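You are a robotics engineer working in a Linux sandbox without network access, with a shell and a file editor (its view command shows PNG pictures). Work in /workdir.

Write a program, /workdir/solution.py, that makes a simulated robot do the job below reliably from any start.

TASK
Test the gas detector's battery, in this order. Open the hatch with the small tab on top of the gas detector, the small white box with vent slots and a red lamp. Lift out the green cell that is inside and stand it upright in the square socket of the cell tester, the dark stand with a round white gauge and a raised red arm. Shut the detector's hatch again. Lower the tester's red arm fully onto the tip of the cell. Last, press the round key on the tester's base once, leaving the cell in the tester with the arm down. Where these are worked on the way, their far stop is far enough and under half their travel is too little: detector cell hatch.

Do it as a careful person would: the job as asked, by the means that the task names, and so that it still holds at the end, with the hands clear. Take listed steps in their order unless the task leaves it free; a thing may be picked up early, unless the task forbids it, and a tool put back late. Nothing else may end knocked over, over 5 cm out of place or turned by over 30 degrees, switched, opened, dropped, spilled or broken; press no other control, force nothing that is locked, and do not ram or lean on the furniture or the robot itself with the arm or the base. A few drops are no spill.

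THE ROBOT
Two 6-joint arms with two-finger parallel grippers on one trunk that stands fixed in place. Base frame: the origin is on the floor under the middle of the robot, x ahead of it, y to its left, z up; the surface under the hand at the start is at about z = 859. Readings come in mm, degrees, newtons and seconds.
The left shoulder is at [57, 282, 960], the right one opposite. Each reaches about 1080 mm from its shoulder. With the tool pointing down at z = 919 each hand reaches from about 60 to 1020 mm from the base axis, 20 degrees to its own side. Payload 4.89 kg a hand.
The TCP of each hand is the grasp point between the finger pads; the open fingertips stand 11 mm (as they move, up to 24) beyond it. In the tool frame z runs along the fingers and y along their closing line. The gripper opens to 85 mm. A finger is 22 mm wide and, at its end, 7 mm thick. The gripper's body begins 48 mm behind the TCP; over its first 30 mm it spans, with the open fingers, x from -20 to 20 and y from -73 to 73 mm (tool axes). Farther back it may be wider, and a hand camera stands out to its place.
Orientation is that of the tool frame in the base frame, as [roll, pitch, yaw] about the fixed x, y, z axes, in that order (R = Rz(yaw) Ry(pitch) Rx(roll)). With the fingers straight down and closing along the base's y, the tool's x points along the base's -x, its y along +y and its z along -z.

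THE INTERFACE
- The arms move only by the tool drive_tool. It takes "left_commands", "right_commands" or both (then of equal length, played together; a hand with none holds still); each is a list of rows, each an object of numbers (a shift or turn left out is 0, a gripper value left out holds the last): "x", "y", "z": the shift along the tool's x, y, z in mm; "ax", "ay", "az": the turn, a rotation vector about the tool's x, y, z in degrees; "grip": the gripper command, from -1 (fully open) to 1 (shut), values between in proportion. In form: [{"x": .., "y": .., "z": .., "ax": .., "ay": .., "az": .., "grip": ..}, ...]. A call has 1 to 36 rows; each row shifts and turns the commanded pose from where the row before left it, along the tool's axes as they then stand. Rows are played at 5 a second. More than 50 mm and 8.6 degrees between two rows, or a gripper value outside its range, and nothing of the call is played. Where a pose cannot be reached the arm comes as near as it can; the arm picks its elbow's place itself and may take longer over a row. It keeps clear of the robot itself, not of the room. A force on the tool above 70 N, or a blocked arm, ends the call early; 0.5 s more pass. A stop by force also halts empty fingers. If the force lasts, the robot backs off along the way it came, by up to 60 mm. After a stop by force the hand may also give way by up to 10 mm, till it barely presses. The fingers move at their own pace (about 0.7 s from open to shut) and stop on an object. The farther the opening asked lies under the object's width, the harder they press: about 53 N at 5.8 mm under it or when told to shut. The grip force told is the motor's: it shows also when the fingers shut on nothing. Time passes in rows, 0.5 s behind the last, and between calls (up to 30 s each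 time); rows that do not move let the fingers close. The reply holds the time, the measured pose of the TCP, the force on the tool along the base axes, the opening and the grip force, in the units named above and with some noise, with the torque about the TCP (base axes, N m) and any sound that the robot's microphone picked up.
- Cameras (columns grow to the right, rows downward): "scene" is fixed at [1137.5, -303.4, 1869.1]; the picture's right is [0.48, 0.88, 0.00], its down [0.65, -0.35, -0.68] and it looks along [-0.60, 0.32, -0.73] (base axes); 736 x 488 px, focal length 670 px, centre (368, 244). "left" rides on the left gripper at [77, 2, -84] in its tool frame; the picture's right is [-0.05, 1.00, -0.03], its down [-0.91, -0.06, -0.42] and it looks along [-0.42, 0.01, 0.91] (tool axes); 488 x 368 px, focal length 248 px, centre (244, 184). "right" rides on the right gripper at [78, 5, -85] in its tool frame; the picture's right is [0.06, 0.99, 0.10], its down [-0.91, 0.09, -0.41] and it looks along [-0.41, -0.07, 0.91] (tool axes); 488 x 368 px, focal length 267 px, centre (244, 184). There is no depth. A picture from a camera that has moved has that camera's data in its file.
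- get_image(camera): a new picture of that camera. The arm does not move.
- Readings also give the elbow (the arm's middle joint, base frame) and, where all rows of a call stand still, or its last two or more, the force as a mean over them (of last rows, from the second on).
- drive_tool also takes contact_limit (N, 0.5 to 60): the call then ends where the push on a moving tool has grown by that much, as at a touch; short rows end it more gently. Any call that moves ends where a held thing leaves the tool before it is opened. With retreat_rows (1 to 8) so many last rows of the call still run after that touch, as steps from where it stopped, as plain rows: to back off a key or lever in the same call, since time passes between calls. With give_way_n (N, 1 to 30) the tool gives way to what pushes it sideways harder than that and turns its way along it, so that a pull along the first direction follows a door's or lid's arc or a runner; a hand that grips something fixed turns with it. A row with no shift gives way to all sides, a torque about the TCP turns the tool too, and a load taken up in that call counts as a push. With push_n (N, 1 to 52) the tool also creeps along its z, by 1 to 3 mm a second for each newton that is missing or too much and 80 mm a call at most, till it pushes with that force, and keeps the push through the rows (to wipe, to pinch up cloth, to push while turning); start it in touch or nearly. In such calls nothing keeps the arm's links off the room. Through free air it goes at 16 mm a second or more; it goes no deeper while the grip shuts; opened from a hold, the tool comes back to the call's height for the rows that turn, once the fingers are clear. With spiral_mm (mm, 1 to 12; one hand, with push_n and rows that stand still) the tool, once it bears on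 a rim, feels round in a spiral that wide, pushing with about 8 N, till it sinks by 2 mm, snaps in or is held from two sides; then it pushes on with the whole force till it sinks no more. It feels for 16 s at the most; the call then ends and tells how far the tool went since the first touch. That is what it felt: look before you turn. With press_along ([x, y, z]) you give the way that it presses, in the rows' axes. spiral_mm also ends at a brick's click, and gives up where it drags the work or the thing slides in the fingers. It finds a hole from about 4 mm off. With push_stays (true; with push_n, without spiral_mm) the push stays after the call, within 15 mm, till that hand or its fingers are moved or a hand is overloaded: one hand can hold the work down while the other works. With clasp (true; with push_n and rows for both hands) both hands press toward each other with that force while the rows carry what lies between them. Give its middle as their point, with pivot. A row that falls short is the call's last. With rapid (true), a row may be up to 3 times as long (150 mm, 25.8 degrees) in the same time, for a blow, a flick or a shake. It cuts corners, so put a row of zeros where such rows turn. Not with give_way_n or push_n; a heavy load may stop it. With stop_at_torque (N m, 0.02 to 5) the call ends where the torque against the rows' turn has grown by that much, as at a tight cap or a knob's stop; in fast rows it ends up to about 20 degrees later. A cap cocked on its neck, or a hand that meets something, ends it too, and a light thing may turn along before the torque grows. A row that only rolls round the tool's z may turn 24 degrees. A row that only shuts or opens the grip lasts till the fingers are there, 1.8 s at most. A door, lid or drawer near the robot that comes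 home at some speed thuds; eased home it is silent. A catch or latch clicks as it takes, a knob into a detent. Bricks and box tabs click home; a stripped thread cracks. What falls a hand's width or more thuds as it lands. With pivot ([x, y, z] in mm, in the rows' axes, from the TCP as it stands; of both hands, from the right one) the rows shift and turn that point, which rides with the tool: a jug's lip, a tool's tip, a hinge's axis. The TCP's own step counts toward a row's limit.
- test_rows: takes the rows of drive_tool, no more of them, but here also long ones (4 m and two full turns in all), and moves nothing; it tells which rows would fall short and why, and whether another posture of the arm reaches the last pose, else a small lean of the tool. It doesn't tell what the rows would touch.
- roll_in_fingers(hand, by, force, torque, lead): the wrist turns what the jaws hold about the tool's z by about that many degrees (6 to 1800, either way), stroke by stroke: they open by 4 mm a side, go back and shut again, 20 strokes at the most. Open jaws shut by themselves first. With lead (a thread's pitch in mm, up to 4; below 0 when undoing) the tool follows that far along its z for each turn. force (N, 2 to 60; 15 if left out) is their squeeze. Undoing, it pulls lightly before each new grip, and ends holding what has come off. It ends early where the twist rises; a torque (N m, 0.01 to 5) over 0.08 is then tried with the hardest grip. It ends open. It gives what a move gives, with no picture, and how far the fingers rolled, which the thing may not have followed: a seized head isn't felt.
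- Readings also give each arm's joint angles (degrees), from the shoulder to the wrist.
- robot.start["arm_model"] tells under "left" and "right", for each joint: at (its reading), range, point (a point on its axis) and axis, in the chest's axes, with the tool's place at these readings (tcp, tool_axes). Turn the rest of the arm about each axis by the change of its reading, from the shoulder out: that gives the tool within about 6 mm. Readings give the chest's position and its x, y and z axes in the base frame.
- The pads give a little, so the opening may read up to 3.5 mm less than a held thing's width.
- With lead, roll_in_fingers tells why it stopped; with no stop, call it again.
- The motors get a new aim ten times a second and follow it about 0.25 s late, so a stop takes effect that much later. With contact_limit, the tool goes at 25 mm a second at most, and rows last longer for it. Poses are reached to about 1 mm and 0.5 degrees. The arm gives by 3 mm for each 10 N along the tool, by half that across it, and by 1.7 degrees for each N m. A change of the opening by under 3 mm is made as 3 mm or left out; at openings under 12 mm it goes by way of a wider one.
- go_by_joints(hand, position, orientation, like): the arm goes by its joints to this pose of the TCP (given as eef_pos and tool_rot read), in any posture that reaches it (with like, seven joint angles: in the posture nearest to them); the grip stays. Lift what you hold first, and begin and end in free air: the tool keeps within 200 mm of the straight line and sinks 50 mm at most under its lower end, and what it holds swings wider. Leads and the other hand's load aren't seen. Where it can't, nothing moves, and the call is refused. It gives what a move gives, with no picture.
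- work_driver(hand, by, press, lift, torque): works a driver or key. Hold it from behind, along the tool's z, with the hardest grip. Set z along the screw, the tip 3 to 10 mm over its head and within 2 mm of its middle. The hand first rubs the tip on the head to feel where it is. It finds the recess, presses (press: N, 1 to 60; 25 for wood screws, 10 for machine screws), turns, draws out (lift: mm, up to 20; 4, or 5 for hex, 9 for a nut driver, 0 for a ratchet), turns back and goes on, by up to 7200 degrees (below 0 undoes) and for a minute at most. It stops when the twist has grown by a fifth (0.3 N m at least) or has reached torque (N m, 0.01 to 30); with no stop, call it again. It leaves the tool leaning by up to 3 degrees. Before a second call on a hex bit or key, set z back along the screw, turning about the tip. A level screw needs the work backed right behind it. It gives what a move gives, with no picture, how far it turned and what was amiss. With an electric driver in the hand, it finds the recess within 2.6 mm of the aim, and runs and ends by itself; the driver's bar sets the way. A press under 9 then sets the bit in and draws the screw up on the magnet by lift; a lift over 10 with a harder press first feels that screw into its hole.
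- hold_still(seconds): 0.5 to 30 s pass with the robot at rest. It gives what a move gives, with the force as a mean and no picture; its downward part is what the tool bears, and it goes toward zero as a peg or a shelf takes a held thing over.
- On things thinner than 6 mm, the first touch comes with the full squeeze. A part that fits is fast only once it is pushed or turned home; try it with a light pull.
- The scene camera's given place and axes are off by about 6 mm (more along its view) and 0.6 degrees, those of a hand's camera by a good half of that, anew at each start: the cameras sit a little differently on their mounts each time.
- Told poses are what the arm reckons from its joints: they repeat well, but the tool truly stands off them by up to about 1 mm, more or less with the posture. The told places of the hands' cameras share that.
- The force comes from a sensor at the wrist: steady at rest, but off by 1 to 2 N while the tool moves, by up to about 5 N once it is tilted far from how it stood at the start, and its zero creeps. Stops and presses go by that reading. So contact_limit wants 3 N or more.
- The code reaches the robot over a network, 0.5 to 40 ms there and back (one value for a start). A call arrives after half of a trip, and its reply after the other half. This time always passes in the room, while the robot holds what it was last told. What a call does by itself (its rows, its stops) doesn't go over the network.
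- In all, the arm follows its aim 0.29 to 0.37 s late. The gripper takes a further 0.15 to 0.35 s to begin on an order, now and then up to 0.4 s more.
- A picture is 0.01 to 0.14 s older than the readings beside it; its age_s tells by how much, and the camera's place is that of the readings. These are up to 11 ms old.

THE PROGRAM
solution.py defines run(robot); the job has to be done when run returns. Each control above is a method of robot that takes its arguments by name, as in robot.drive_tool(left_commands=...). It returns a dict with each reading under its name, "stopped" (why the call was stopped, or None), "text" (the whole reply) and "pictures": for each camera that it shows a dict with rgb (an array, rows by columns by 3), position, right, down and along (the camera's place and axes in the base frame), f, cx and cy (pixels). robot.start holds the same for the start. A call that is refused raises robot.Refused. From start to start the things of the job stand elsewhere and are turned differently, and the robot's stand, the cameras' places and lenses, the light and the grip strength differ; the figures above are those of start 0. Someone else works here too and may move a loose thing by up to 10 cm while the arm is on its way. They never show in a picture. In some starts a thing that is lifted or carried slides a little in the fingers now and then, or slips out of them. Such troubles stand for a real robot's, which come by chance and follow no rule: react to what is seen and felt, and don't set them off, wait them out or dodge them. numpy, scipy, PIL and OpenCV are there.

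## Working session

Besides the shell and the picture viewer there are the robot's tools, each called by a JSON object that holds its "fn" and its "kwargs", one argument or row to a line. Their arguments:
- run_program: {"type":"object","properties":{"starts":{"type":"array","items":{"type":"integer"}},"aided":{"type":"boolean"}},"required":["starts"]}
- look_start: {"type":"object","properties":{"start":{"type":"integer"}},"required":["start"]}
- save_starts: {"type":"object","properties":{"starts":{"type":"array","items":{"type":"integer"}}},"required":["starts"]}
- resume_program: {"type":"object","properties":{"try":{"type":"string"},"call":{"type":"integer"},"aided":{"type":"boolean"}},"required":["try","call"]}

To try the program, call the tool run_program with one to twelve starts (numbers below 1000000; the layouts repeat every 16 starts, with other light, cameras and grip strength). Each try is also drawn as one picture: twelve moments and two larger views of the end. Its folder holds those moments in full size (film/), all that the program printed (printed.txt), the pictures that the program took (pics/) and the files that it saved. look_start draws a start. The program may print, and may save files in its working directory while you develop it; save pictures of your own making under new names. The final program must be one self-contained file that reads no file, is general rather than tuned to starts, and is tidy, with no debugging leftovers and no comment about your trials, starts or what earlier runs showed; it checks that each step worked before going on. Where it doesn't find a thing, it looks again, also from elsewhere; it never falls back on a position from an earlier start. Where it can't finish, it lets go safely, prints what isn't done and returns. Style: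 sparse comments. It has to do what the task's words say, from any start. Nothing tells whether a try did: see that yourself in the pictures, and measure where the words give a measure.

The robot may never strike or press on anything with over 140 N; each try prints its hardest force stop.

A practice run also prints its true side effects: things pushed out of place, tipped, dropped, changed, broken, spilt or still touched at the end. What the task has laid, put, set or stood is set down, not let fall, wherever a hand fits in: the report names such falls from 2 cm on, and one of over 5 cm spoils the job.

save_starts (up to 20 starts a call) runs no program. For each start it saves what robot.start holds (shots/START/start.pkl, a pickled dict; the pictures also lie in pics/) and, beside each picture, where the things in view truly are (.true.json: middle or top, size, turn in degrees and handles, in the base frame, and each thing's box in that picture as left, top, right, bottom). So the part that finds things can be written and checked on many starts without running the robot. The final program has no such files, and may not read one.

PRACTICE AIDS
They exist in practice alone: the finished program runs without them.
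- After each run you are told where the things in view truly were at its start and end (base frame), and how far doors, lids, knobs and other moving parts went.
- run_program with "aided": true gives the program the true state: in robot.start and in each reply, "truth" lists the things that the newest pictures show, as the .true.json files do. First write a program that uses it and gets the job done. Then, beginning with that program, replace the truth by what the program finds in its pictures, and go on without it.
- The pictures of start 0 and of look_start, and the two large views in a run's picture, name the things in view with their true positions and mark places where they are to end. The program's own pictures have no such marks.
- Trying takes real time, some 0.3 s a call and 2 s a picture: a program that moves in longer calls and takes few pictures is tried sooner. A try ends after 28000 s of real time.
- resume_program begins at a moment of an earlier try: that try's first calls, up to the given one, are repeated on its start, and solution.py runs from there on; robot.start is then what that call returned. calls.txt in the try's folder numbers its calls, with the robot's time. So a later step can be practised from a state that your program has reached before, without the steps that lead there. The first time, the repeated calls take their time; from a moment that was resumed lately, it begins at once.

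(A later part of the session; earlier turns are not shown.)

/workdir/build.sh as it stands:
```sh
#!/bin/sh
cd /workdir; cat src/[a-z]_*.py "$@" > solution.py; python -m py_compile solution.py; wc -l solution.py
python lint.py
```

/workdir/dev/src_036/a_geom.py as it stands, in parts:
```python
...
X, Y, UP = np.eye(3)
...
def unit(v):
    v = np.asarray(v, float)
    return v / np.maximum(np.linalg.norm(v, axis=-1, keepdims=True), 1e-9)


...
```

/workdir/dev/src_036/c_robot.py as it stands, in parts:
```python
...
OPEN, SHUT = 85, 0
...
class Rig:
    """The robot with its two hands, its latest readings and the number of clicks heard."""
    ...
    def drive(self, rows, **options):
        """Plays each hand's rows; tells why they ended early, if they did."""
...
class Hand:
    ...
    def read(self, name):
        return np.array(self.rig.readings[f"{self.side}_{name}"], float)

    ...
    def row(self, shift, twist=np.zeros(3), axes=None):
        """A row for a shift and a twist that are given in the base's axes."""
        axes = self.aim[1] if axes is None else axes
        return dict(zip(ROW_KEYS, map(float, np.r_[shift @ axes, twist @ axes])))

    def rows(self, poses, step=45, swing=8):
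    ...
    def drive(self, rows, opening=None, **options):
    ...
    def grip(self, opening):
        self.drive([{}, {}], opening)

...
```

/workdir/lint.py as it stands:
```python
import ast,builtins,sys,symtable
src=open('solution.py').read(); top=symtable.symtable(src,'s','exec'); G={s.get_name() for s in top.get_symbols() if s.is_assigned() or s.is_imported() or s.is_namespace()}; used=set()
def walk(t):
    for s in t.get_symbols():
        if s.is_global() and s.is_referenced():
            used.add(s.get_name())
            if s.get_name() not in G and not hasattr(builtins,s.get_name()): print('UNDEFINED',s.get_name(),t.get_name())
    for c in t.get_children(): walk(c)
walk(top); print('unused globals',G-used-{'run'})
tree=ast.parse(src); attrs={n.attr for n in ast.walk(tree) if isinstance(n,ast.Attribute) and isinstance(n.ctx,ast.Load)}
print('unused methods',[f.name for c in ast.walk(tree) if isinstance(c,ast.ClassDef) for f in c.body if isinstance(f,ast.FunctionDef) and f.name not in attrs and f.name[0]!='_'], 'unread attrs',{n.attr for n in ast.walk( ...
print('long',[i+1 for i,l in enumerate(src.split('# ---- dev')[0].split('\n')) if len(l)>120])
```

{"fn": "run_program", "kwargs": {
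  "starts": [236],
  "aided": true
}}

```text
start 236: the program ran to its end; ended at 318 s after 263 calls; force stops 0; side effects: none; picture: runs/040_start236/film.png
truly, at the start (base frame, mm): detector cell hatch middle [436.0, 82.0, 949.0], turned to -0.0 degrees (shut 0.0, open 130.0); tester bay top [427.0, -71.0, 890.0], turned -83.0 degrees; tester contact arm middle [422.0, -31.0, 963.0], turned to 115.4 degrees (shut 0.0, open 120.0); cell test key middle [432.0, -118.0, 894.0], slid to -0.0 (shut 0.0, open 3.0); detector test key middle [450.0, 139.0, 961.0], slid to -0.0 (shut 0.0, open 3.0); cell tester middle [453.0, -86.0, 923.0], turned -83.0 degrees; gas detector middle [445.0, 118.0, 917.0], turned -104.0 degrees; door key card middle [534.0, -411.0, 878.0], turned -93.0 degrees; door key card middle [597.0, -414.0, 878.0], turned -89.0 degrees; door key card middle [659.0, -416.0, 878.0], turned -91.0 degrees; charger contact bar middle [827.0, -171.0, 944.0], turned to -0.0 degrees (shut 0.0, open 110.0); cleaned stamp middle [546.0, 84.0, 910.0], turned -95.0 degrees; changeover card middle [565.0, -20.0, 877.0], turned -87.0 degrees; wrapped lavender soap middle [593.0, -515.0, 901.0], turned -89.0 degrees; card write key middle [785.0, -422.0, 914.0], slid to -0.0 (shut 0.0, open 3.0); wrapped lavender soap middle [535.0, -514.0, 884.0], turned -90.0 degrees
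truly, at the end (base frame, mm): detector cell hatch middle [431.0, 60.0, 949.0], turned to -0.0 degrees (shut 0.0, open 130.0); rechargeable cell middle [425.0, -71.0, 915.0], turned 19.0 degrees; tester bay top [426.0, -71.0, 890.0], turned -84.0 degrees; tester contact arm middle [425.0, -65.0, 941.0], turned to -0.0 degrees (shut 0.0, open 120.0); cell test key middle [431.0, -118.0, 894.0], slid to -0.0 (shut 0.0, open 3.0); cell tester middle [452.0, -86.0, 923.0], turned -84.0 degrees; detector test key middle [445.0, 117.0, 961.0], slid to -0.0 (shut 0.0, open 3.0); gas detector middle [440.0, 97.0, 917.0], turned -103.0 degrees; changeover card middle [565.0, -20.0, 877.0], turned -87.0 degrees; cleaned stamp middle [546.0, 84.0, 910.0], turned -95.0 degrees; ink pad middle [633.0, 169.0, 883.0], turned -88.0 degrees; door key card middle [534.0, -411.0, 878.0], turned -93.0 degrees; door key card middle [597.0, -414.0, 878.0], turned -89.0 degrees
truly, parts that move: detector cell hatch turns from 0 (shut) to 130 (open) degrees: -0 at the start, -0 to 130 on the way, -0 at the end; tester contact arm turns from 0 (shut) to 120 (open) degrees: 115.4 at the start, -0 to 115.5 on the way, -0 at the end; cell test key slides from 0 (shut) to 3 (open) mm: -0 at the start, -0 to 2.9 on the way, -0 at the end; detector test key slides from 0 (shut) to 3 (open) mm: -0 at the start, -0 to -0 on the way, -0 at the end; charger contact bar turns from 0 (shut) to 110 (open) degrees: -0 at the start, -0 to -0 on the way, -0 at the end; card write key slides from 0 (shut) to 3 (open) mm: -0 at the start, -0 to -0 on the way, -0 at the end; shampoo drawer slides from 0 (shut) to 354 (open) mm: 0 at the start, 0 to 0 on the way, 0 at the end; soaps drawer slides from 0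 (shut) to 354 (open) mm: 0 at the start, 0 to 0 on the way, 0 at the end
The cell has been tested.
```

```bash
cd /workdir && ./build.sh >/dev/null; grep -n "open_hatch" runs/040_start236/log.txt | sed -e 's/open_hatch\/take_hold\///' | cut -c1-260 | head -100
```

```text
26:42.1 unlatch/travel  R p[417.5, 5.1, 1035.4] F[0.0, -0.1, 0.0] w85.2 g0.0 |   E[-0.1 -0.9  0.2]0.1
27:45.6 unlatch  L p[447.1, 126.3, 1037.9] F[0.1, 0.0, -0.1] w85.2 g0.1 |   E[-0.4 -0.1 -0.7]0.3
28:   pic 11 unlatch/glance
29:47.6 unlatch  L p[446.9, 126.6, 988.4] F[-0.3, -0.3, -0.5] w70.4 g0.1 |   E[-0.6  0.2 -0.2]0.2
30:50.7 unlatch/steady {'contact_limit': 5} L p[447.2, 126.5, 928.0] F[-0.6, 0.4, 0.3] w70.4 g0.1 |   E[-0.3  0.1 -0.6]0.2
31:53.0 unlatch/steady  L p[447.3, 126.5, 928.0] F[-0.6, 1.4, 1.7] w50.4 g44.2 |   E[-0.2  0.1 -0.6]0.2
32:54.8 unlatch  R p[425.4, 39.8, 990.0] F[-0.4, -0.5, 0.3] w36.8 g0.0 |   E[-0.6 -0.2 -0.2]0.3
33:56.6 unlatch {'contact_limit': 5} R p[427.9, 49.3, 964.9] F[0.0, 0.1, 0.4] w36.8 g0.0 |   E[-0.5 -0.4 -0.3]0.4
34:58.3 unlatch/pull_tab  R p[428.1, 49.2, 965.0] F[-0.2, -0.1, 0.5] w18.8 g44.3 |   E[-0.3 -0.5 -0.2]0.3
35:59.2 unlatch/pull_tab  L p[447.0, 126.6, 928.3] F[-1.1, 0.7, 2.4] w50.4 g43.6 ; R p[428.0, 49.1, 965.6] F[0.7, -0.9, -3.6] w18.8 g45.0 |   E[-0.5  0.2  0.6]0.4 [-0.4 -0.6 -1.6]0.4
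36:60.1 unlatch/pull_tab  L p[447.1, 126.2, 928.4] F[0.0, 0.7, 5.8] w50.4 g44.0 ; R p[428.1, 49.0, 966.0] F[-0.1, -0.3, -7.9] w18.8 g44.4 |   E[-0.4 -0.2  2.4]0.9 [-0.3 -0.7 -3.2]0.5
37:61.0 unlatch/pull_tab  L p[447.8, 126.0, 928.7] F[-1.2, 1.2, 9.9] w50.4 g43.4 ; R p[428.5, 49.1, 966.4] F[1.0, -1.4, -11.3] w18.8 g44.9 |   E[ 0.3 -0.4  4.9]1.5 [ 0.1 -0.6 -4.8]0.6
38:61.9 unlatch/pull_tab  L p[448.0, 125.9, 928.8] F[-2.3, 1.3, 20.5] w50.4 g43.2 ; R p[428.6, 49.0, 966.8] F[2.5, -1.4, -15.9] w18.8 g44.2 |   E[ 0.5 -0.5  7.2]1.9 [ 0.2 -0.7 -6.4]0.7
39:62.8 unlatch/pull_tab  L p[448.2, 125.6, 929.1] F[-2.8, 2.1, 20.2] w50.4 g43.4 ; R p[428.8, 48.9, 967.9] F[2.6, -2.1, -20.4] w18.8 g45.2 |   E[ 0.7 -0.8  7.9]2.3 [ 0.4 -0.8 -7.3]1.1
40:63.7 unlatch/pull_tab  L p[448.3, 126.2, 929.1] F[-2.7, 1.8, 26.7] w50.0 g43.3 ; R p[428.8, 49.1, 969.3] F[1.6, -0.1, -23.5] w18.8 g44.5 |   E[ 0.8 -0.2 10.9]2.0 [ 0.4 -0.6 -7.9]1.1
41:64.6 unlatch/pull_tab  L p[448.7, 126.4, 929.3] F[-5.7, 3.0, 32.9] w50.0 g43.8 ; R p[429.0, 49.5, 970.4] F[3.8, -0.7, -26.1] w18.8 g44.6 |   E[ 1.2 -0.  13. ]2.0 [ 0.6 -0.2 -8.8]1.1
42:65.5 unlatch/pull_tab  L p[448.5, 126.3, 930.1] F[-2.2, 1.6, 37.2] w50.0 g43.4 ; R p[429.1, 49.3, 972.1] F[4.0, 0.8, -27.2] w18.8 g44.6 |   E[ 1.  -0.1 14.9]2.1 [ 0.7 -0.4 -9.1]1.0
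43:66.4 unlatch/pull_tab  L p[448.5, 126.4, 930.2] F[-4.4, 2.6, 42.7] w50.0 g43.3 ; R p[428.9, 49.5, 972.6] F[5.3, 1.9, -29.8] w18.8 g45.1 |   E[ 1.  -0.  16.4]2.2 [  0.5  -0.2 -10.6]1.0
44:67.3 unlatch/pull_tab  L p[448.5, 125.9, 930.6] F[-6.7, 2.4, 42.9] w50.0 g42.9 ; R p[428.9, 48.8, 974.0] F[6.7, 0.8, -32.2] w18.8 g45.1 |   E[ 1.  -0.5 17.5]2.3 [  0.5  -0.9 -11.2]1.1
45:68.2 unlatch/pull_tab  L p[448.7, 125.9, 930.4] F[-7.3, 3.0, 48.7] w50.0 g43.2 ; R p[428.9, 48.9, 974.4] F[6.5, 2.9, -36.7] w18.8 g44.1 |   E[ 1.2 -0.5 19.7]2.6 [  0.5  -0.8 -12.8]1.1
46:69.0 unlatch/pull_tab  L p[448.6, 125.7, 930.3] F[-7.7, 3.3, 53.4] w50.0 g42.9 ; R p[428.7, 48.6, 974.4] F[5.6, 0.2, -36.1] w18.8 g44.4 |   E[ 1.1 -0.7 21.4]2.8 [  0.3  -1.1 -14.8]1.2
47:70.0 unlatch/pull_tab  L p[448.8, 125.8, 930.6] F[-9.5, 3.7, 54.7] w50.0 g42.6 ; R p[428.8, 49.3, 975.7] F[7.4, 2.9, -41.1] w18.8 g44.6 |   E[ 1.3 -0.6 21.3]3.0 [  0.4  -0.4 -15.5]1.3
48:70.8 unlatch/pull_tab  L p[448.8, 125.6, 930.6] F[-9.4, 3.9, 59.5] w50.0 g43.1 ; R p[428.7, 49.1, 976.0] F[8.5, 3.5, -44.2] w18.8 g44.6 |   E[ 1.3 -0.8 23. ]3.5 [  0.3  -0.6 -17.2]1.5
49:71.7 unlatch/pull_tab  L p[449.5, 125.5, 931.3] F[-7.5, 3.5, 59.5] w50.4 g43.5 ; R p[429.1, 49.1, 977.8] F[6.8, 1.2, -44.3] w18.8 g44.8 |   E[ 2.  -0.9 23.7]3.8 [  0.7  -0.6 -17.4]1.8
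50:72.6 unlatch/pull_tab  L p[449.5, 125.2, 931.6] F[-7.9, 3.2, 59.7] w50.4 g44.3 ; R p[429.0, 48.9, 978.7] F[8.1, 2.0, -46.8] w18.8 g44.5 |   E[ 2.  -1.2 24. ]3.7 [  0.6  -0.8 -18.5]1.8
51:73.5 unlatch/pull_tab  L p[449.6, 124.7, 932.3] F[-7.1, 2.0, 60.4] w50.8 g44.0 ; R p[428.8, 48.6, 981.3] F[7.3, 2.2, -44.6] w18.8 g44.1 |   E[ 2.1 -1.7 24.7]3.8 [  0.4  -1.1 -17.9]1.6
52:74.4 unlatch/pull_tab  L p[449.7, 124.9, 932.5] F[-7.3, 3.0, 61.1] w50.8 g43.6 ; R p[429.2, 49.2, 982.5] F[7.7, 2.7, -47.5] w19.2 g44.4 |   E[ 2.2 -1.5 24.5]3.9 [  0.8  -0.5 -18.7]1.8
53:75.3 unlatch/pull_tab  L p[449.6, 124.6, 932.8] F[-7.0, 1.0, 60.8] w50.8 g43.6 ; R p[428.8, 49.2, 983.1] F[9.0, 3.9, -48.5] w19.2 g44.7 |   E[ 2.1 -1.8 24.3]4.1 [  0.4  -0.5 -20.1]1.9
54:76.2 unlatch/pull_tab  L p[449.4, 124.6, 933.6] F[-7.1, 1.9, 62.0] w51.2 g43.7 ; R p[428.8, 49.0, 985.9] F[8.3, 2.8, -47.0] w19.2 g44.3 |   E[ 1.9 -1.8 24.6]4.1 [  0.4  -0.7 -19.3]1.8
55:77.1 unlatch/pull_tab  L p[449.2, 124.3, 933.9] F[-7.6, 0.3, 60.1] w51.2 g43.9 ; R p[428.7, 49.3, 986.8] F[9.3, 4.4, -48.6] w19.2 g44.9 |   E[ 1.7 -2.1 24. ]4.1 [  0.3  -0.4 -20.4]1.9
56:78.0 unlatch/pull_tab  L p[449.5, 124.5, 934.7] F[-7.8, 0.9, 61.1] w51.2 g43.7 ; R p[428.7, 49.3, 989.0] F[9.1, 4.2, -48.9] w19.2 g44.6 |   E[ 2.  -1.9 24.6]4.3 [  0.3  -0.4 -20.2]1.9
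57:78.9 unlatch/pull_tab  L p[449.5, 124.1, 935.4] F[-7.5, 1.2, 60.1] w51.6 g43.4 ; R p[428.5, 49.4, 991.3] F[9.0, 4.0, -48.6] w19.2 g45.5 |   E[ 2.  -2.3 24.7]4.3 [  0.1  -0.3 -19.9]1.9
58:79.8 unlatch/pull_tab  L p[449.3, 124.1, 936.0] F[-8.7, 0.2, 60.7] w51.6 g43.7 ; R p[428.8, 49.5, 993.9] F[9.6, 4.7, -47.4] w19.2 g44.8 |   E[ 1.8 -2.3 25.1]4.1 [  0.4  -0.2 -19.3]1.8
59:80.7 unlatch/pull_tab  L p[449.2, 124.4, 936.2] F[-0.7, -3.8, 1.7] w52.0 g43.5 ; R p[429.1, 49.9, 994.3] F[-0.3, 3.2, -4.1] w19.2 g45.1 |   E[-0.1  0.3  0.2]0.4 [0.3 0.4 0.4]0.4
60:82.4 unlatch  R p[428.4, 48.1, 992.2] F[-0.2, -0.1, 0.3] w36.4 g0.1 |   E[-0.4 -1.4 -1.7]0.2
61:83.5 unlatch  R p[417.0, 4.5, 1033.2] F[-0.1, -0.5, 0.5] w36.4 g0.0 |   E[-0.6 -1.5 -2. ]0.3
62:84.5 unlatch/let_go {'contact_limit': 30} L p[449.2, 124.1, 935.5] F[-1.5, -1.8, 18.3] w52.0 g43.5 |   E[-0.1  0.   6.9]0.7
63:85.8 unlatch/let_go  L p[449.4, 124.1, 935.5] F[-0.4, -2.8, 16.5] w52.0 g43.7 |   E[0.1 0.  6.9]0.7
64:87.9 unlatch/let_go  L p[449.4, 124.1, 935.5] F[0.5, 0.2, -0.5] w85.2 g0.0 |   E[0.1 0.  6.9]0.7
65:89.0 unlatch/let_go  L p[449.1, 129.0, 1009.5] F[-0.5, -0.7, -1.1] w85.2 g0.1 |   E[-0.7 -0.1 -0.8]0.4
66:91.3 hold_rear  L p[466.2, 202.7, 965.6] F[-0.7, -1.6, 0.4] w74.4 g0.2 |   E[-0.1  0.5 -0.6]0.3
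67:94.6 hold_rear/steady {'contact_limit': 5} L p[454.5, 158.0, 919.7] F[-1.0, 0.1, 0.2] w74.4 g0.2 |   E[-0.7  0.4 -0.6]0.3
68:97.0 hold_rear/steady  L p[454.6, 158.3, 920.2] F[0.2, -2.4, 4.0] w48.0 g44.5 |   E[-0.6  0.7 -0.1]0.3
69:99.3 open_hatch/track/look/travel  R p[416.0, 88.2, 1060.3] F[-0.3, 0.0, 0.1] w85.2 g0.0 |   E[-0.4 -1.  -1.5]0.2
70:   pic 12 open_hatch/track/look
71:101.4 open_hatch/track/look/travel  R p[430.6, 49.8, 1051.6] F[-0.4, 0.2, 0.5] w85.2 g0.1 |   E[-0.5 -1.1 -1.4]0.2
72:   pic 13 open_hatch/track/look
74:104.2 let_go  L p[455.2, 158.2, 919.5] F[-0.3, -1.6, -0.2] w85.2 g0.0 |   E[-0.   0.6 -0.8]0.3
75:105.3 let_go  L p[467.1, 209.5, 972.2] F[-1.1, -1.1, -0.8] w85.2 g0.1 |   E[-0.8 -0.1 -0.4]0.3
76:108.0 let_go  L p[399.6, 479.6, 1077.2] F[-0.5, -0.9, -1.0] w85.2 g0.1 |   E[-0.4 -0.4  0.3]0.1
77:109.3 unlatch/travel  R p[414.5, -6.2, 1033.2] F[0.1, 0.2, 0.2] w85.2 g0.0 |   E[-0.6 -0.8 -1.6]0.3
78:111.8 unlatch  L p[443.6, 114.6, 1037.7] F[-0.4, 0.3, -0.7] w85.2 g0.2 |   E[-0.8 -0.5 -0.9]0.3
79:   pic 14 unlatch/glance
80:113.1 unlatch  L p[443.9, 115.3, 988.0] F[0.6, -0.1, -0.4] w70.4 g0.1 |   E[-0.5  0.2 -0.6]0.2
81:116.2 unlatch/steady {'contact_limit': 5} L p[444.0, 115.2, 928.2] F[0.0, -0.3, 0.3] w70.4 g0.0 |   E[-0.4  0.1 -0.4]0.2
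82:118.6 unlatch/steady  L p[444.0, 115.2, 928.3] F[0.6, 0.1, 0.0] w50.0 g43.9 |   E[-0.4  0.1 -0.3]0.2
83:120.3 unlatch  R p[422.5, 27.6, 987.8] F[-0.2, -0.1, 0.2] w36.0 g0.1 |   E[-0.9 -1.  -2. ]0.3
84:122.1 unlatch {'contact_limit': 5} R p[425.0, 37.4, 962.9] F[-0.5, -0.2, 0.9] w36.0 g0.0 |   E[-0.7 -0.9 -1.9]0.4
85:123.8 unlatch/pull_tab  R p[425.5, 37.3, 962.9] F[0.2, 0.3, 0.6] w18.8 g44.7 |   E[-0.2 -1.  -1.9]0.3
86:124.7 unlatch/pull_tab  L p[444.1, 114.9, 928.4] F[0.4, 1.2, 4.5] w50.0 g43.9 ; R p[425.6, 37.2, 963.5] F[-0.3, -1.5, -3.3] w18.8 g44.6 |   E[-0.3 -0.2  1.5]0.6 [-0.1 -1.1 -3.3]0.5
87:125.6 unlatch/pull_tab  L p[444.5, 114.4, 928.7] F[-0.7, 0.1, 6.9] w50.0 g43.7 ; R p[425.8, 37.1, 963.9] F[0.9, -0.3, -7.9] w18.8 g45.3 |   E[ 0.1 -0.7  3.3]1.0 [ 0.1 -1.2 -4.9]0.5
88:126.5 unlatch/pull_tab  L p[444.5, 114.5, 928.9] F[-1.9, -0.4, 14.0] w50.0 g44.0 ; R p[425.7, 37.1, 964.1] F[1.1, -1.3, -13.4] w18.8 g44.8 |   E[ 0.1 -0.6  6.1]1.6 [-0.  -1.2 -6.7]0.6
89:127.4 unlatch/pull_tab  L p[444.8, 114.4, 928.9] F[-3.1, 1.9, 20.8] w50.0 g44.2 ; R p[425.9, 37.0, 964.3] F[2.0, -3.0, -16.9] w18.8 g44.7 |   E[ 0.4 -0.7  8.4]2.0 [ 0.2 -1.3 -8.5]0.8
90:128.3 unlatch/pull_tab  L p[444.9, 113.9, 929.1] F[-4.4, 1.8, 24.9] w50.0 g44.1 ; R p[425.7, 36.6, 965.3] F[3.8, -0.8, -21.5] w18.8 g44.9 |   E[ 0.5 -1.2  9.9]2.1 [-0.  -1.7 -9.5]1.0
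91:129.2 unlatch/pull_tab  L p[445.0, 114.4, 929.2] F[-5.8, 4.3, 30.2] w50.0 g43.6 ; R p[425.6, 37.2, 966.1] F[4.2, -1.7, -23.0] w18.8 g44.1 |   E[ 0.6 -0.7 11.9]2.1 [ -0.1  -1.1 -10.7]1.1
92:130.1 unlatch/pull_tab  L p[445.1, 114.4, 929.3] F[-5.1, 3.4, 30.6] w50.0 g43.3 ; R p[425.9, 36.9, 967.2] F[3.8, -0.7, -24.3] w18.8 g44.9 |   E[ 0.7 -0.7 12.8]2.0 [  0.2  -1.4 -11.6]1.2
93:131.0 unlatch/pull_tab  L p[445.1, 114.4, 929.5] F[-5.1, 2.4, 35.8] w50.0 g43.3 ; R p[425.8, 36.8, 968.2] F[4.6, 1.5, -26.3] w18.8 g44.4 |   E[ 0.7 -0.7 14.4]1.9 [  0.1  -1.5 -12.6]1.1
94:131.9 unlatch/pull_tab  L p[445.2, 114.5, 930.1] F[-5.7, 3.5, 38.8] w50.0 g43.9 ; R p[425.6, 37.3, 970.4] F[4.4, 2.0, -28.0] w18.8 g44.5 |   E[ 0.8 -0.6 15.7]2.0 [ -0.1  -1.  -12.4]1.2
95:132.9 unlatch/pull_tab  L p[445.2, 114.2, 930.1] F[-7.2, 2.3, 42.9] w50.0 g44.0 ; R p[425.4, 37.0, 970.7] F[6.8, 3.7, -31.5] w18.8 g44.5 |   E[ 0.8 -0.9 17.1]2.1 [ -0.3  -1.3 -14.1]1.1
96:133.8 unlatch/pull_tab  L p[445.4, 114.2, 930.2] F[-7.7, 3.4, 46.1] w50.0 g43.9 ; R p[425.8, 37.4, 971.2] F[6.2, 2.1, -33.3] w18.8 g44.9 |   E[ 1.  -0.9 18.6]2.4 [  0.1  -0.9 -15.6]1.3
97:134.7 unlatch/pull_tab  L p[445.4, 114.0, 930.7] F[-8.7, 1.7, 48.7] w50.0 g43.7 ; R p[425.7, 36.8, 972.5] F[7.4, 1.4, -32.8] w18.8 g44.1 |   E[ 1.  -1.1 20.3]2.8 [ -0.   -1.5 -16.3]1.3
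98:135.6 unlatch/pull_tab  L p[445.6, 113.8, 930.8] F[-8.3, 3.7, 50.0] w50.0 g43.6 ; R p[425.7, 36.4, 973.3] F[7.5, 1.2, -35.0] w18.8 g44.7 |   E[ 1.2 -1.3 21.3]2.9 [ -0.   -1.9 -17.5]1.4
99:136.4 unlatch/pull_tab  L p[445.5, 113.8, 930.9] F[-8.4, 3.3, 55.5] w50.0 g43.4 ; R p[425.5, 36.5, 973.8] F[6.8, 1.0, -39.1] w18.8 g45.1 |   E[ 1.1 -1.3 22.9]3.1 [ -0.2  -1.8 -19. ]1.6
100:137.4 unlatch/pull_tab  L p[445.6, 113.7, 931.1] F[-9.5, 4.1, 60.2] w50.0 g44.3 ; R p[425.7, 36.8, 974.2] F[7.9, 2.5, -42.8] w18.8 g44.9 |   E[ 1.2 -1.4 24.5]3.6 [ -0.   -1.5 -20.6]1.7
101:138.2 unlatch/pull_tab  L p[445.7, 113.1, 931.1] F[-8.8, 5.1, 59.5] w50.0 g44.3 ; R p[425.3, 36.4, 975.3] F[8.5, 1.7, -46.1] w18.8 g45.0 |   E[ 1.3 -2.  24.8]3.6 [ -0.4  -1.9 -21.5]2.0
102:139.2 unlatch/pull_tab  L p[445.8, 112.8, 931.4] F[-10.1, 4.6, 63.1] w50.4 g43.8 ; R p[425.4, 36.2, 976.4] F[9.2, 1.9, -47.6] w18.8 g44.9 |   E[ 1.4 -2.3 25.6]4.0 [ -0.3  -2.1 -22.4]2.1
103:140.0 unlatch/pull_tab  L p[446.0, 112.7, 932.4] F[-9.9, 1.6, 62.8] w50.4 g44.0 ; R p[425.7, 36.4, 978.9] F[9.7, 4.2, -48.0] w18.8 g44.7 |   E[ 1.6 -2.4 25.9]3.9 [ -0.   -1.9 -21.9]1.9
104:140.9 unlatch/pull_tab  L p[446.0, 112.7, 932.7] F[-8.8, 3.8, 62.7] w50.8 g43.4 ; R p[425.8, 36.4, 979.6] F[9.6, 3.0, -49.1] w18.8 g45.0 |   E[ 1.6 -2.4 25.6]4.1 [  0.1  -1.9 -23.2]2.2
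105:141.8 unlatch/pull_tab  L p[446.1, 112.6, 933.5] F[-8.2, 2.8, 60.8] w51.2 g43.4 ; R p[425.9, 36.3, 983.2] F[8.0, 2.8, -45.4] w18.8 g44.7 |   E[ 1.7 -2.5 25.7]3.9 [  0.2  -2.  -21.6]1.9
106:142.7 unlatch/pull_tab  L p[446.0, 112.9, 933.7] F[-8.6, 2.9, 61.5] w51.2 g43.4 ; R p[425.7, 36.9, 983.9] F[9.7, 3.5, -48.4] w18.8 g44.8 |   E[ 1.6 -2.2 26. ]3.8 [ -0.   -1.4 -22.9]2.0
107:143.6 unlatch/pull_tab  L p[446.1, 112.4, 934.2] F[-9.4, 1.5, 62.6] w51.2 g43.2 ; R p[425.7, 36.4, 985.3] F[9.2, 5.1, -49.5] w19.2 g44.8 |   E[ 1.7 -2.7 26.3]4.1 [ -0.   -1.9 -23.5]2.0
108:144.5 unlatch/pull_tab  L p[446.4, 112.3, 934.9] F[-8.8, 1.3, 63.2] w51.6 g43.5 ; R p[425.9, 36.7, 987.3] F[9.2, 5.0, -49.6] w19.2 g45.2 |   E[ 2.  -2.8 26.5]4.2 [  0.2  -1.6 -23.5]2.0
109:146.7 unlatch/pull_tab  L p[446.7, 112.0, 925.5] F[0.7, 0.1, -1.0] w51.6 g43.4 ; R p[425.2, 36.3, 1010.4] F[-0.3, -0.4, 0.9] w0.0 g33.8 |  stopped in row 1 (right hand): the held thing left the tool; the commanded pose is now the measured one E[0. 0. 0.]0.
110:147.2 unlatch/pull_tab  L p[446.6, 111.8, 925.5] F[-0.1, -0.4, -0.2] w51.6 g43.7 ; R p[425.1, 36.4, 1010.4] F[-0.1, -0.4, 0.6] w0.0 g33.7 |  stopped in row 1 (right hand): the held thing left the tool; the commanded pose is now the measured one E[0. 0. 0.]
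111:148.9 unlatch  R p[425.1, 36.4, 1010.4] F[-0.8, -0.4, 0.6] w36.0 g0.1 |   E[0. 0. 0.]0.0
112:150.0 unlatch  R p[414.7, -5.6, 1034.4] F[-0.1, 0.1, 0.2] w36.0 g0.1 |   E[-0.4 -0.2 -0.4]0.3
113:151.7 unlatch/let_go  L p[446.5, 111.9, 925.6] F[0.8, 0.0, -0.3] w85.2 g0.1 |   E[-0.1  0.1  0.1]0.0
114:152.8 unlatch/let_go  L p[444.6, 110.9, 1000.6] F[0.3, 0.1, -0.9] w85.2 g0.1 |   E[-0.5 -0.1  0. ]0.1
115:155.1 hold_rear  L p[462.5, 190.7, 966.4] F[-0.1, -1.3, -0.6] w74.4 g0.1 |   E[-0.3 -0.3  0.2]0.2
116:158.4 hold_rear/steady {'contact_limit': 5} L p[452.0, 145.8, 920.5] F[-0.5, -1.0, -0.8] w74.4 g0.0 |   E[ 0.1 -0.5  0.2]0.2
117:160.7 hold_rear/steady  L p[452.2, 145.9, 920.7] F[-0.5, -1.1, 0.1] w48.0 g44.5 |   E[ 0.3 -0.4  0.4]0.2
118:163.1 open_hatch/track/look/travel  R p[413.1, 77.4, 1061.9] F[0.4, 0.1, 0.4] w85.2 g0.0 |   E[-0.4 -0.3  0.1]0.2
119:   pic 15 open_hatch/track/look
120:165.2 open_hatch/track/look/travel  R p[428.1, 39.5, 1053.5] F[-0.1, 0.2, 0.5] w85.2 g0.1 |   E[-0.2 -0.   0.5]0.2
121:   pic 16 open_hatch/track/look
123:168.0 open_hatch/swing/travel  R p[427.6, 38.1, 1057.2] F[-0.3, -0.2, 0.2] w36.8 g0.1 |   E[-0.   0.6  0. ]0.2
124:168.9 open_hatch/swing  R p[429.4, 46.4, 1033.2] F[-0.2, -0.4, 0.6] w36.8 g0.1 |   E[-0.2  0.2 -0.5]0.2
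125:170.4 open_hatch/swing {'contact_limit': 5} R p[431.5, 56.2, 1015.6] F[-0.2, -0.5, 0.3] w36.8 g0.0 |   E[-0.2  0.5 -0.6]0.2
126:172.1 open_hatch/swing  R p[431.7, 56.1, 1015.6] F[-0.5, -1.3, 0.8] w19.2 g16.6 |   E[-0.   0.4 -0.6]0.2
127:175.0 open_hatch/swing  R p[442.4, 105.2, 1016.5] F[-1.4, -4.1, -0.1] w19.2 g18.0 |   E[-0.7 -0.7  0.5]0.3
```

```bash
cd /workdir && cat src/a_geom.py; ls dev; ls runs/040_start236/film
```

```text
"""Tests the gas detector's cell: the left hand steadies the detector, the right one looks and works."""
from collections import namedtuple
from itertools import combinations, product

import cv2
import numpy as np
from scipy.spatial.transform import Rotation

X, Y, UP = np.eye(3)


class Trouble(Exception):
    """A step could not be done."""


# ---------------------------------------------------------------- geometry

def unit(v):
    v = np.asarray(v, float)
    return v / np.maximum(np.linalg.norm(v, axis=-1, keepdims=True), 1e-9)


def spin(vector):
    return cv2.Rodrigues(np.radians(np.asarray(vector, float)))[0]


def turn(axis, degrees):
    return spin(unit(axis) * degrees)


def lean(side, degrees):
    """Tool axes with the fingers down, the camera toward `side` and the wrist tilted that way."""
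    return turn(np.cross(UP, side), degrees) @ np.column_stack([side, np.cross(side, UP), -UP])


def grid(reach, step, rise=0):
    flat, high = (np.arange(-(span // step), span // step + 1) * step for span in (reach, rise))
    return np.stack(np.meshgrid(flat, flat, high), -1).reshape(-1, 3).astype(float)


def distinct(rated, apart):
    """The vectors of (merit, vector) pairs, best first, without those close to a better one."""
    best = []
    for _, vector in sorted(rated, key=lambda pair: -pair[0]):
        if all(np.linalg.norm(vector - other) > apart for other in best):
            best.append(vector)
    return best


Part = namedtuple("Part", "centre axes half bevel round")


def box(x0, x1, y0, y1, z0, z1, bevel=0.0):
    low, high = np.array([x0, y0, z0], float), np.array([x1, y1, z1], float)
    return Part((low + high) / 2, np.eye(3), np.abs(high - low) / 2, bevel, False)


def rod(centre, axis, radius, length):
    side = unit(np.cross(axis, X if abs(axis[0]) < 0.8 else Y))
    axes = np.column_stack([side, np.cross(axis, side), axis])
    return Part(np.array(centre, float), axes, np.array([radius, radius, length / 2]), 0.0, True)


def moved(parts, origin, axes, scale=1.0):
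    return [Part(origin + scale * axes @ p.centre, axes @ p.axes, scale * p.half, scale * p.bevel, p.round)
            for p in parts]


def hidden(points, eye, parts):
    """Which of the points lie behind one of the parts, seen from the eye."""
    out = np.zeros(len(points), bool)
    for part in parts:
        half = np.maximum(part.half - 0.3 * part.bevel - 0.3, 0.05)
        start = (eye - part.centre) @ part.axes
        ray = (points - eye) @ part.axes + 1e-9
        a, b = (-half - start) / ray, (half - start) / ray
        near, far = np.minimum(a, b).max(1), np.maximum(a, b).min(1)
        if part.round:
            square = (ray[:, :2] ** 2).sum(1)
            middle = -ray[:, :2] @ start[:2] / square
            reach = np.sqrt(np.maximum(middle ** 2 - (start[:2] @ start[:2] - half[0] ** 2) / square, 0))
            near, far = np.maximum(near, middle - reach), np.minimum(far, middle + reach)
        out |= (near < far) & (near < 1) & (near > 0)
    return out


def outline(part, eye, spacing):
    """Points on a part's sharp edges and silhouettes, and their directions, in its own axes."""
    eye, half, bevel = (eye - part.centre) @ part.axes, part.half, part.bevel
    points, ways = [np.zeros((0, 3))], [np.zeros((0, 3))]

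    def line(middle, way, reach):
        count = max(1, round(2 * reach / spacing))
        points.append(middle + np.outer((np.arange(count) + 0.5) / count * 2 - 1, way * reach))
        ways.append(np.tile(way, (count, 1)))

    if part.round:
        angles = np.linspace(0, 2 * np.pi, max(8, round(2 * np.pi * half[0] / spacing)), endpoint=False)
        ring = np.column_stack([np.cos(angles), np.sin(angles), 0 * angles])
        for end in (1, -1)[:1 + (half[2] > 2)]:
            points.append(ring * half[0] + end * np.sign(eye[2]) * half[2] * UP)
            ways.append(np.cross(UP, ring))
        if half[2] > 2:
            angle = np.degrees(np.arccos(min(1, half[0] / np.hypot(*eye[:2]))))
            for sign in (1, -1):
                line(turn(UP, sign * angle) @ unit(eye * [1, 1, 0]) * half[0], UP, half[2])
    else:
        for i, j, k in ((0, 1, 2), (1, 2, 0), (2, 0, 1)):
            for signs in ((1, 1), (1, -1), (-1, 1), (-1, -1)):
                middle = np.zeros(3)
                middle[[j, k]] = signs * (half[[j, k]] - bevel)
                facing = (eye - middle)[[j, k]] * signs - bevel
                if facing.max() > 0 and (bevel == 0 or facing.min() < 0):
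                    middle[[j, k]] += bevel * unit(np.abs(facing[::-1])) * signs
                    line(middle, np.eye(3)[i], half[i] - bevel)
    return np.concatenate(points), np.concatenate(ways)
G.pkl
base.py
cal.py
cal2.py
drop0.py
e1.py
e10.py
e11.py
e12.py
e13.py
e14.py
e2.py
e3.py
e4.py
e5.py
e6.py
e7.py
e8.py
e9.py
fault.py
off.py
seed.py
solution_025.py
solution_032.py
solution_036.py
solution_039.py
src_025
src_032
src_036
t1.py
t2.py
t3.py
t4.py
t6.py
t7.py
t8.py
wrap.py
00_0s.png
01_11s.png
02_46s.png
03_62s.png
04_78s.png
05_101s.png
06_124s.png
07_155s.png
08_185s.png
09_219s.png
10_273s.png
11_318s.png
```

```bash
cd /workdir && sed -n 1,75p src/b_sight.py; cat build.sh; for f in e9 e10 e11 e12 e13 e14; do echo "== $f"; head -c 1200 dev/$f.py; done
```

```text
# ---------------------------------------------------------------- shapes

HATCH_HINGE, CELL_SEAT, CELL_PIVOT = np.array([12, 0, 84.0]), np.array([30, 0, 30.0]), np.array([-8.75, 0, 15.75])
ARM_HINGE, SOCKET, KEY = np.array([-50, -26, 66.4]), np.array([-19, -26, 14.0]), np.array([31, -26, 20.5])
CELL_WIDTH, TAB_WIDTH, DETECTOR_WIDTH = 14.2, 20, 50

DETECTOR = [box(-54.4, 54.9, -24.8, 24.8, 1, 30, 4.3), box(-54.4, 55.4, -25.1, 25.1, 28, 56.6),
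            box(-54.6, 13.3, -25.1, 25.1, 53.8, 84.6, 6), rod((-22, 0, 86), UP, 12.5, 3),
            rod((0, -25.3, 41.2), Y, 4.8, 1)]
HATCH = [box(13, 55, -25, 25, 56.3, 84), box(55, 65, -10, 10, 78, 82)]
TESTER = [box(-55.3, 55.6, -47.2, 46.9, 0.5, 14.4, 3.7), box(-38.2, 50.6, 2.7, 46.7, 14, 94.6, 7.6),
          box(-35.7, -2, -42.8, -8.8, 14, 39), box(-27, -11, -34, -18, 38.9, 39.1),
          box(-52.7, -46.4, -33, -18, 14, 67.4), rod((31, -26, 19), UP, 11, 3), rod((6, -3.1, 58), Y, 28, 2)]
ARM = [box(-52.4, 3.1, -33.3, -17.3, 65, 67), rod((-19, -25.5, 64.4), UP, 7.4, 1)]
CELL = [rod((-6, 0, 7), X, 7.1, 37), rod((18.5, 0, 7), X, 6.6, 12)]


def fingertip(width):
    """How far the fingertips stand beyond the TCP at this opening."""
    return np.sqrt(57.5 ** 2 - (width / 2 - 5.6) ** 2) - 33


def gripper(width):
    half, tip = width / 2, fingertip(width)
    parts = [box(-20, 20, -40, 40, -80, -48), rod((0, 0, -180), UP, 42, 220), box(62, 120, -25, 25, -135, -75)]
    for side in (1, -1):
        parts += [box(-14, 14, side * (half - 1), side * (half + 8), tip - 38, tip),
                  box(-15, 15, side * (half - 2), side * (half + 16), tip - 52, tip - 30),
                  box(-20, 20, side * (half / 2 + 4), side * (half + 32), tip - 95, tip - 48)]
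    return parts


# ---------------------------------------------------------------- pictures

class View:
    """A picture. `blind` are the parts that block it, `mount` is the camera's error in the `tool` axes."""

    def __init__(self, picture, blind, tool=np.eye(3), mount=np.zeros(6)):
        self.rgb = cv2.GaussianBlur(np.asarray(picture["rgb"], np.float32), (0, 0), 0.6)
        self.told_eye = np.array(picture["position"], float)
        self.told_axes = np.column_stack([picture["right"], picture["down"], picture["along"]])
        self.focal, self.middle = picture["f"], np.array([picture["cx"], picture["cy"]]) - 0.5
        self.size = np.array(self.rgb.shape[1::-1])
        self.blind, self.tool, self.mount, self.maps = blind, tool, mount, {}

    @property
    def eye(self):
        return self.told_eye + self.tool @ self.mount[:3]

    @property
    def axes(self):
        return spin(self.tool @ self.mount[3:]) @ self.told_axes

    def project(self, points):
        local = (points - self.eye) @ self.axes
        return self.middle + self.focal * local[..., :2] / np.maximum(local[..., 2:], 1e-3)

    def ray(self, pixels):
        return unit(np.insert((pixels - self.middle) / self.focal, 2, 1, -1) @ self.axes.T)

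    def unblocked(self):
        pixels = np.stack(np.meshgrid(*(np.arange(1.5, count, 4) for count in self.size)), -1)
        free = ~hidden(self.eye + 2000 * self.ray(pixels.reshape(-1, 2)), self.eye, self.blind)
        return cv2.resize(free.reshape(pixels.shape[:2]).astype(np.uint8), self.rgb.shape[1::-1]) > 0

    def holds(self, pixels):
        return ((pixels > 3) & (pixels < self.size - 4)).all(-1)

    def shows(self, points, parts=()):
        return self.holds(self.project(points)) & ~hidden(points, self.eye, [*self.blind, *parts])

    def index(self, pixels):
        pixels = np.clip(pixels + 0.5, 0, self.size - 1).astype(int)
#!/bin/sh
cd /workdir; cat src/[a-z]_*.py "$@" > solution.py; python -m py_compile solution.py; wc -l solution.py
python lint.py
== e9

def grip_for(w):
    return float(np.clip(1 - 2 * w / 85.0, -1, 1))

def lean(d, a):
    a = np.radians(a)
    return tool_axes(-np.sin(a) * d - np.cos(a) * UP, np.cos(a) * d - np.sin(a) * UP)

def run(robot):
    st = dict(robot.start)
    T = truths(st, {})
    L, H = Hand(robot, "left", st), Hand(robot, "right", st)
    z0 = (L.p[2] + H.p[2]) / 2
    L.go([400, 190, z0 + 30]); L.snap(); truths(st, T)
    det = T["gas detector"]
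    s = det["size"][0] / 110
    A = turn(UP, det["yaw"])
    O = np.array(det["centre"][:2] + [det["foot_top_z"][0]])
    W = lambda *p: O + A @ (s * np.array(p, float))
    ex, ey = A[:, 0], A[:, 1]
    R = lean(-ex, 12)
    p = W(-3, 0, 84) - 19 * UP
    L.go(p + 120 * UP, R, grip=grip_for(70)); L.snap()
    L.go(p + 50 * UP, R)
    LF0 = L.F
    L.go(p, R, contact_limit=5); print("touch", L.p - p); L.snap()
    L.drive([{"grip": 1}] * 2); L.snap(); print(L.read("width") / s)
    d = turn(UP, -72) @ ex
    R = lean(d, 65)
    sy = np.sign(R[:, 1] @ -ex)
    C = W(55, 0, 78) + 2 * ex - 7 * UP
    p = C - R @ [-11, 8 * sy, 24]
    print(robot.test_rows(right_commands=H.rows([(p + 100 * UP + 40 * d, R), (p + 40 * d, R), (p, R)], 400, 90))["text"])
    H.== e10

def grip_for(w):
    return float(np.clip(1 - 2 * w / 85.0, -1, 1))

def lean(d, a):
    a = np.radians(a)
    return tool_axes(-np.sin(a) * d - np.cos(a) * UP, np.cos(a) * d - np.sin(a) * UP)

def run(robot):
    st = dict(robot.start)
    T = truths(st, {})
    L, H = Hand(robot, "left", st), Hand(robot, "right", st)
    z0 = (L.p[2] + H.p[2]) / 2
    L.go([400, 190, z0 + 30]); L.snap(); truths(st, T)
    det = T["gas detector"]
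    s = det["size"][0] / 110
    A = turn(UP, det["yaw"])
    O = np.array(det["centre"][:2] + [det["foot_top_z"][0]])
    W = lambda *p: O + A @ (s * np.array(p, float))
    ex, ey = A[:, 0], A[:, 1]
    R = lean(-ex, 35)
    p = W(8, 0, 84) - 11 * R[:, 0] - 24 * R[:, 2]
    L.go(p + 80 * UP, R, grip=grip_for(26))
    L.go(p + 8 * UP, R)
    LF0 = L.F
    L.go(p - 5 * UP, R, step=2, contact_limit=5); print("touch", L.p - p); L.snap()
    R = lean(ex, 8)
    C = W(55, 0, 78) + 1.5 * ex - 8 * UP
    p = C + 11 * R[:, 0] - 24 * R[:, 2]
    print(robot.test_rows(right_commands=H.rows([(p + 100 * UP + 40 * ex, R), (p, R)], 400, 90))["text"])
    H.go(p + 100 * UP + 40 * ex, R, grip=grip_for(36))
    H.go(p + 20 * UP + 8 * ex, R); H.snap()
    H.go(p, R, cont== e11

def grip_for(w):
    return float(np.clip(1 - 2 * w / 85.0, -1, 1))

def lean(d, a):
    a = np.radians(a)
    return tool_axes(-np.sin(a) * d - np.cos(a) * UP, np.cos(a) * d - np.sin(a) * UP)

def run(robot):
    st = dict(robot.start)
    T = truths(st, {})
    L, H = Hand(robot, "left", st), Hand(robot, "right", st)
    z0 = (L.p[2] + H.p[2]) / 2
    L.go([400, 190, z0 + 30]); L.snap(); truths(st, T)
    det = T["gas detector"]
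    s = det["size"][0] / 110
    A = turn(UP, det["yaw"])
    O = np.array(det["centre"][:2] + [det["foot_top_z"][0]])
    W = lambda *p: O + A @ (s * np.array(p, float))
    ex, ey = A[:, 0], A[:, 1]
    R = lean(-ex, 0)
    p = W(-7, 0, 84) - 20 * UP
    L.go(p + 120 * UP, R, grip=grip_for(62))
    L.go(p + 50 * UP, R)
    LF0 = L.F; LM0 = np.array(L.read("moment"))
    L.go(p - 25 * UP, R, contact_limit=5); print("touch", L.p - p); L.snap()
    L.go(L.p + 12 * UP, R)
    L.drive([{"grip": 1}] * 2); L.snap(); print(L.read("width") / s, L.F)
    R = lean(ex, 20)
    C = W(55, 0, 78) + 1.5 * ex - 5 * UP
    p = C + 11 * R[:, 0] - 24 * R[:, 2]
    print(robot.test_rows(right_commands=H.rows([(p + 100 * UP + 40 * ex, R), (p, R)], 400, 90))["text"])
    H.g== e12

def grip_for(w):
    return float(np.clip(1 - 2 * w / 85.0, -1, 1))

def lean(d, a):
    a = np.radians(a)
    return tool_axes(-np.sin(a) * d - np.cos(a) * UP, np.cos(a) * d - np.sin(a) * UP)

def row(h, shift, rot=np.zeros(3)):
    return dict(zip(("x", "y", "z", "ax", "ay", "az"), map(float, np.r_[h.R.T @ shift, h.R.T @ rot])))

def run(robot):
    data = []
    try:
        job(robot, data)
    finally:
        pickle.dump(data, open("data.pkl", "wb"))

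def job(robot, data):
    st = dict(robot.start)
    T = truths(st, {})
    L, H = Hand(robot, "left", st), Hand(robot, "right", st)
    last = {}
    drive0 = robot.drive_tool
    def drive(**kw):
        r = drive0(**kw)
        if any("out of reach" in k for k in r): print("UNREACHED after", data[-1]["tag"] if data else "", list(kw)[0], end=" ")
        if "heard" in r: print("[%s]" % r["heard"], end=" ")
        return r
    class Rb: pass
    rb = Rb(); rb.drive_tool = drive; rb.get_image = robot.get_image; L.robot = H.robot = rb
    def snap(tag, h=H, cam=None):
        pic = h.snap(cam); truths(st, T)
        data.append(dict(tag=tag, cam=cam or h.side, pic=pic, p=h.p, R=h.R, width=h.read("width"), truth=dict(T), hands={== e13

def grip_for(w):
    return float(np.clip(1 - 2 * w / 85.0, -1, 1))

def lean(d, a):
    a = np.radians(a)
    return tool_axes(-np.sin(a) * d - np.cos(a) * UP, np.cos(a) * d - np.sin(a) * UP)

def row(h, shift, rot=np.zeros(3)):
    return dict(zip(("x", "y", "z", "ax", "ay", "az"), map(float, np.r_[h.R.T @ shift, h.R.T @ rot])))

def run(robot):
    data = []
    try:
        job(robot, data)
    finally:
        pickle.dump(data, open("data.pkl", "wb"))

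def job(robot, data):
    st = dict(robot.start)
    T = truths(st, {})
    L, H = Hand(robot, "left", st), Hand(robot, "right", st)
    last = {}
    drive0 = robot.drive_tool
    def drive(**kw):
        r = drive0(**kw)
        if any("out of reach" in k for k in r): print("UNREACHED after", data[-1]["tag"] if data else "", list(kw)[0], end=" ")
        if "heard" in r: print("[%s]" % r["heard"], end=" ")
        return r
    class Rb: pass
    rb = Rb(); rb.drive_tool = drive; rb.get_image = robot.get_image; L.robot = H.robot = rb
    def snap(tag, h=H, cam=None):
        pic = h.snap(cam); truths(st, T)
        data.append(dict(tag=tag, cam=cam or h.side, pic=pic, p=h.p, R=h.R, width=h.read("width"), truth=dict(T), hands={== e14

def grip_for(w):
    return float(np.clip(1 - 2 * w / 85.0, -1, 1))

def lean(d, a):
    a = np.radians(a)
    return tool_axes(-np.sin(a) * d - np.cos(a) * UP, np.cos(a) * d - np.sin(a) * UP)

def row(h, shift, rot=np.zeros(3)):
    return dict(zip(("x", "y", "z", "ax", "ay", "az"), map(float, np.r_[h.R.T @ shift, h.R.T @ rot])))

def run(robot):
    data = []
    try:
        job(robot, data)
    finally:
        pickle.dump(data, open("data.pkl", "wb"))

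def job(robot, data):
    st = dict(robot.start)
    T = truths(st, {})
    L, H = Hand(robot, "left", st), Hand(robot, "right", st)
    last = {}
    drive0 = robot.drive_tool
    def drive(**kw):
        r = drive0(**kw)
        if any("out of reach" in k for k in r): print("UNREACHED after", data[-1]["tag"] if data else "", list(kw)[0], end=" ")
        if "heard" in r: print("[%s]" % r["heard"], end=" ")
        return r
    class Rb: pass
    rb = Rb(); rb.drive_tool = drive; rb.get_image = robot.get_image; L.robot = H.robot = rb
    def snap(tag, h=H, cam=None):
        pic = h.snap(cam); truths(st, T)
        data.append(dict(tag=tag, cam=cam or h.side, pic=pic, p=h.p, R=h.R, width=h.read("width"), truth=dict(T), hands={
```

View /workdir/runs/040_start236/film/04_78s.png

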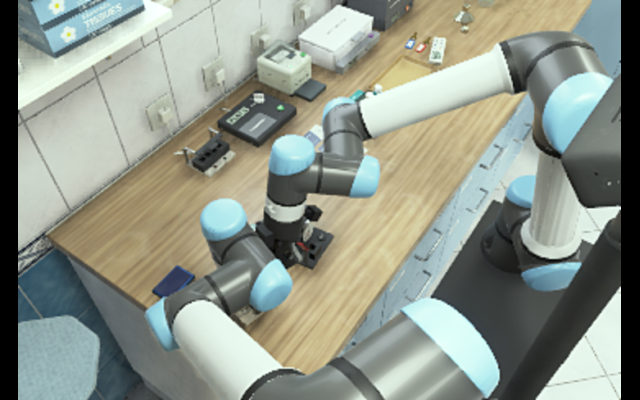

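```bash
cd /workdir && cat > dev/p1.py <<'EOF'


def run(robot):
    rig = Rig(robot); left, right = rig.left, rig.right
    ahead = unit((right.place - left.place) * (1, 1, 0)); across = np.cross(UP, ahead)
    left_rest, rest, left_start, start = left.force, right.force, left.place, right.place
    LM, RM = left.read("moment"), right.read("moment")
    right.grip(SHUT)
    twist = rt = 0
    for i in range(P["n"]):
        pull, push = (rest - right.force)[2], (left.force - left_rest)[2]
        rise, left_rise = (right.place - start)[2], (left.place - left_start)[2]
        if pull > 25 or i > 10: print("%d pull %.0f rise %.1f | push %.0f lrise %.1f LM %.2f RM %.2f Fx %.0f w %.1f" % (i, pull, rise, push, left_rise, (left.read("moment") - LM) @ across, (right.read("moment") - RM) @ across, (right.force - rest) @ ahead, left.width), rig.clicks or "")
        if rise > 13 + 0.3 * max(pull, 0) or right.width < 14 or left_rise < -6:
            break
        sink = np.clip((min(P["cap"], 1.15 * pull + 4 + 5 * max(left_rise - 0.7, 0)) - push) / 2.8, -12, 3)
        nod = P["gain"] * (pull + 3) - twist
        rn = P["rt"] * max(pull - P["from"], 0) - rt
        stopped = rig.drive({left: [left.row(-sink * UP, nod * across)], right: [right.row(2 * UP + P["fx"] * ahead * (pull > 20), -rn * across)]})
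        if stopped: print(stopped[:70])
        twist = 0 if stopped else twist + nod
        rt = 0 if stopped else rt + rn
    rig.drive({hand: hand.rows([(hand.place, hand.axes)])[:1] for hand in (left, right)})
EOF
cat > pv.sh <<'EOF'
#!/bin/sh
cd /workdir; (cat src/a_geom.py src/b_sight.py src/c_robot.py; echo "P = dict(n=26, cap=61, gain=0.085, rt=0, fx=0); P['from'] = 20; P.update($1)"; cat dev/${2:-p1}.py) > solution.py; python -m py_compile solution.py
EOF
chmod +x pv.sh; ./pv.sh "gain=0.125"
```

```text
(no output)
```

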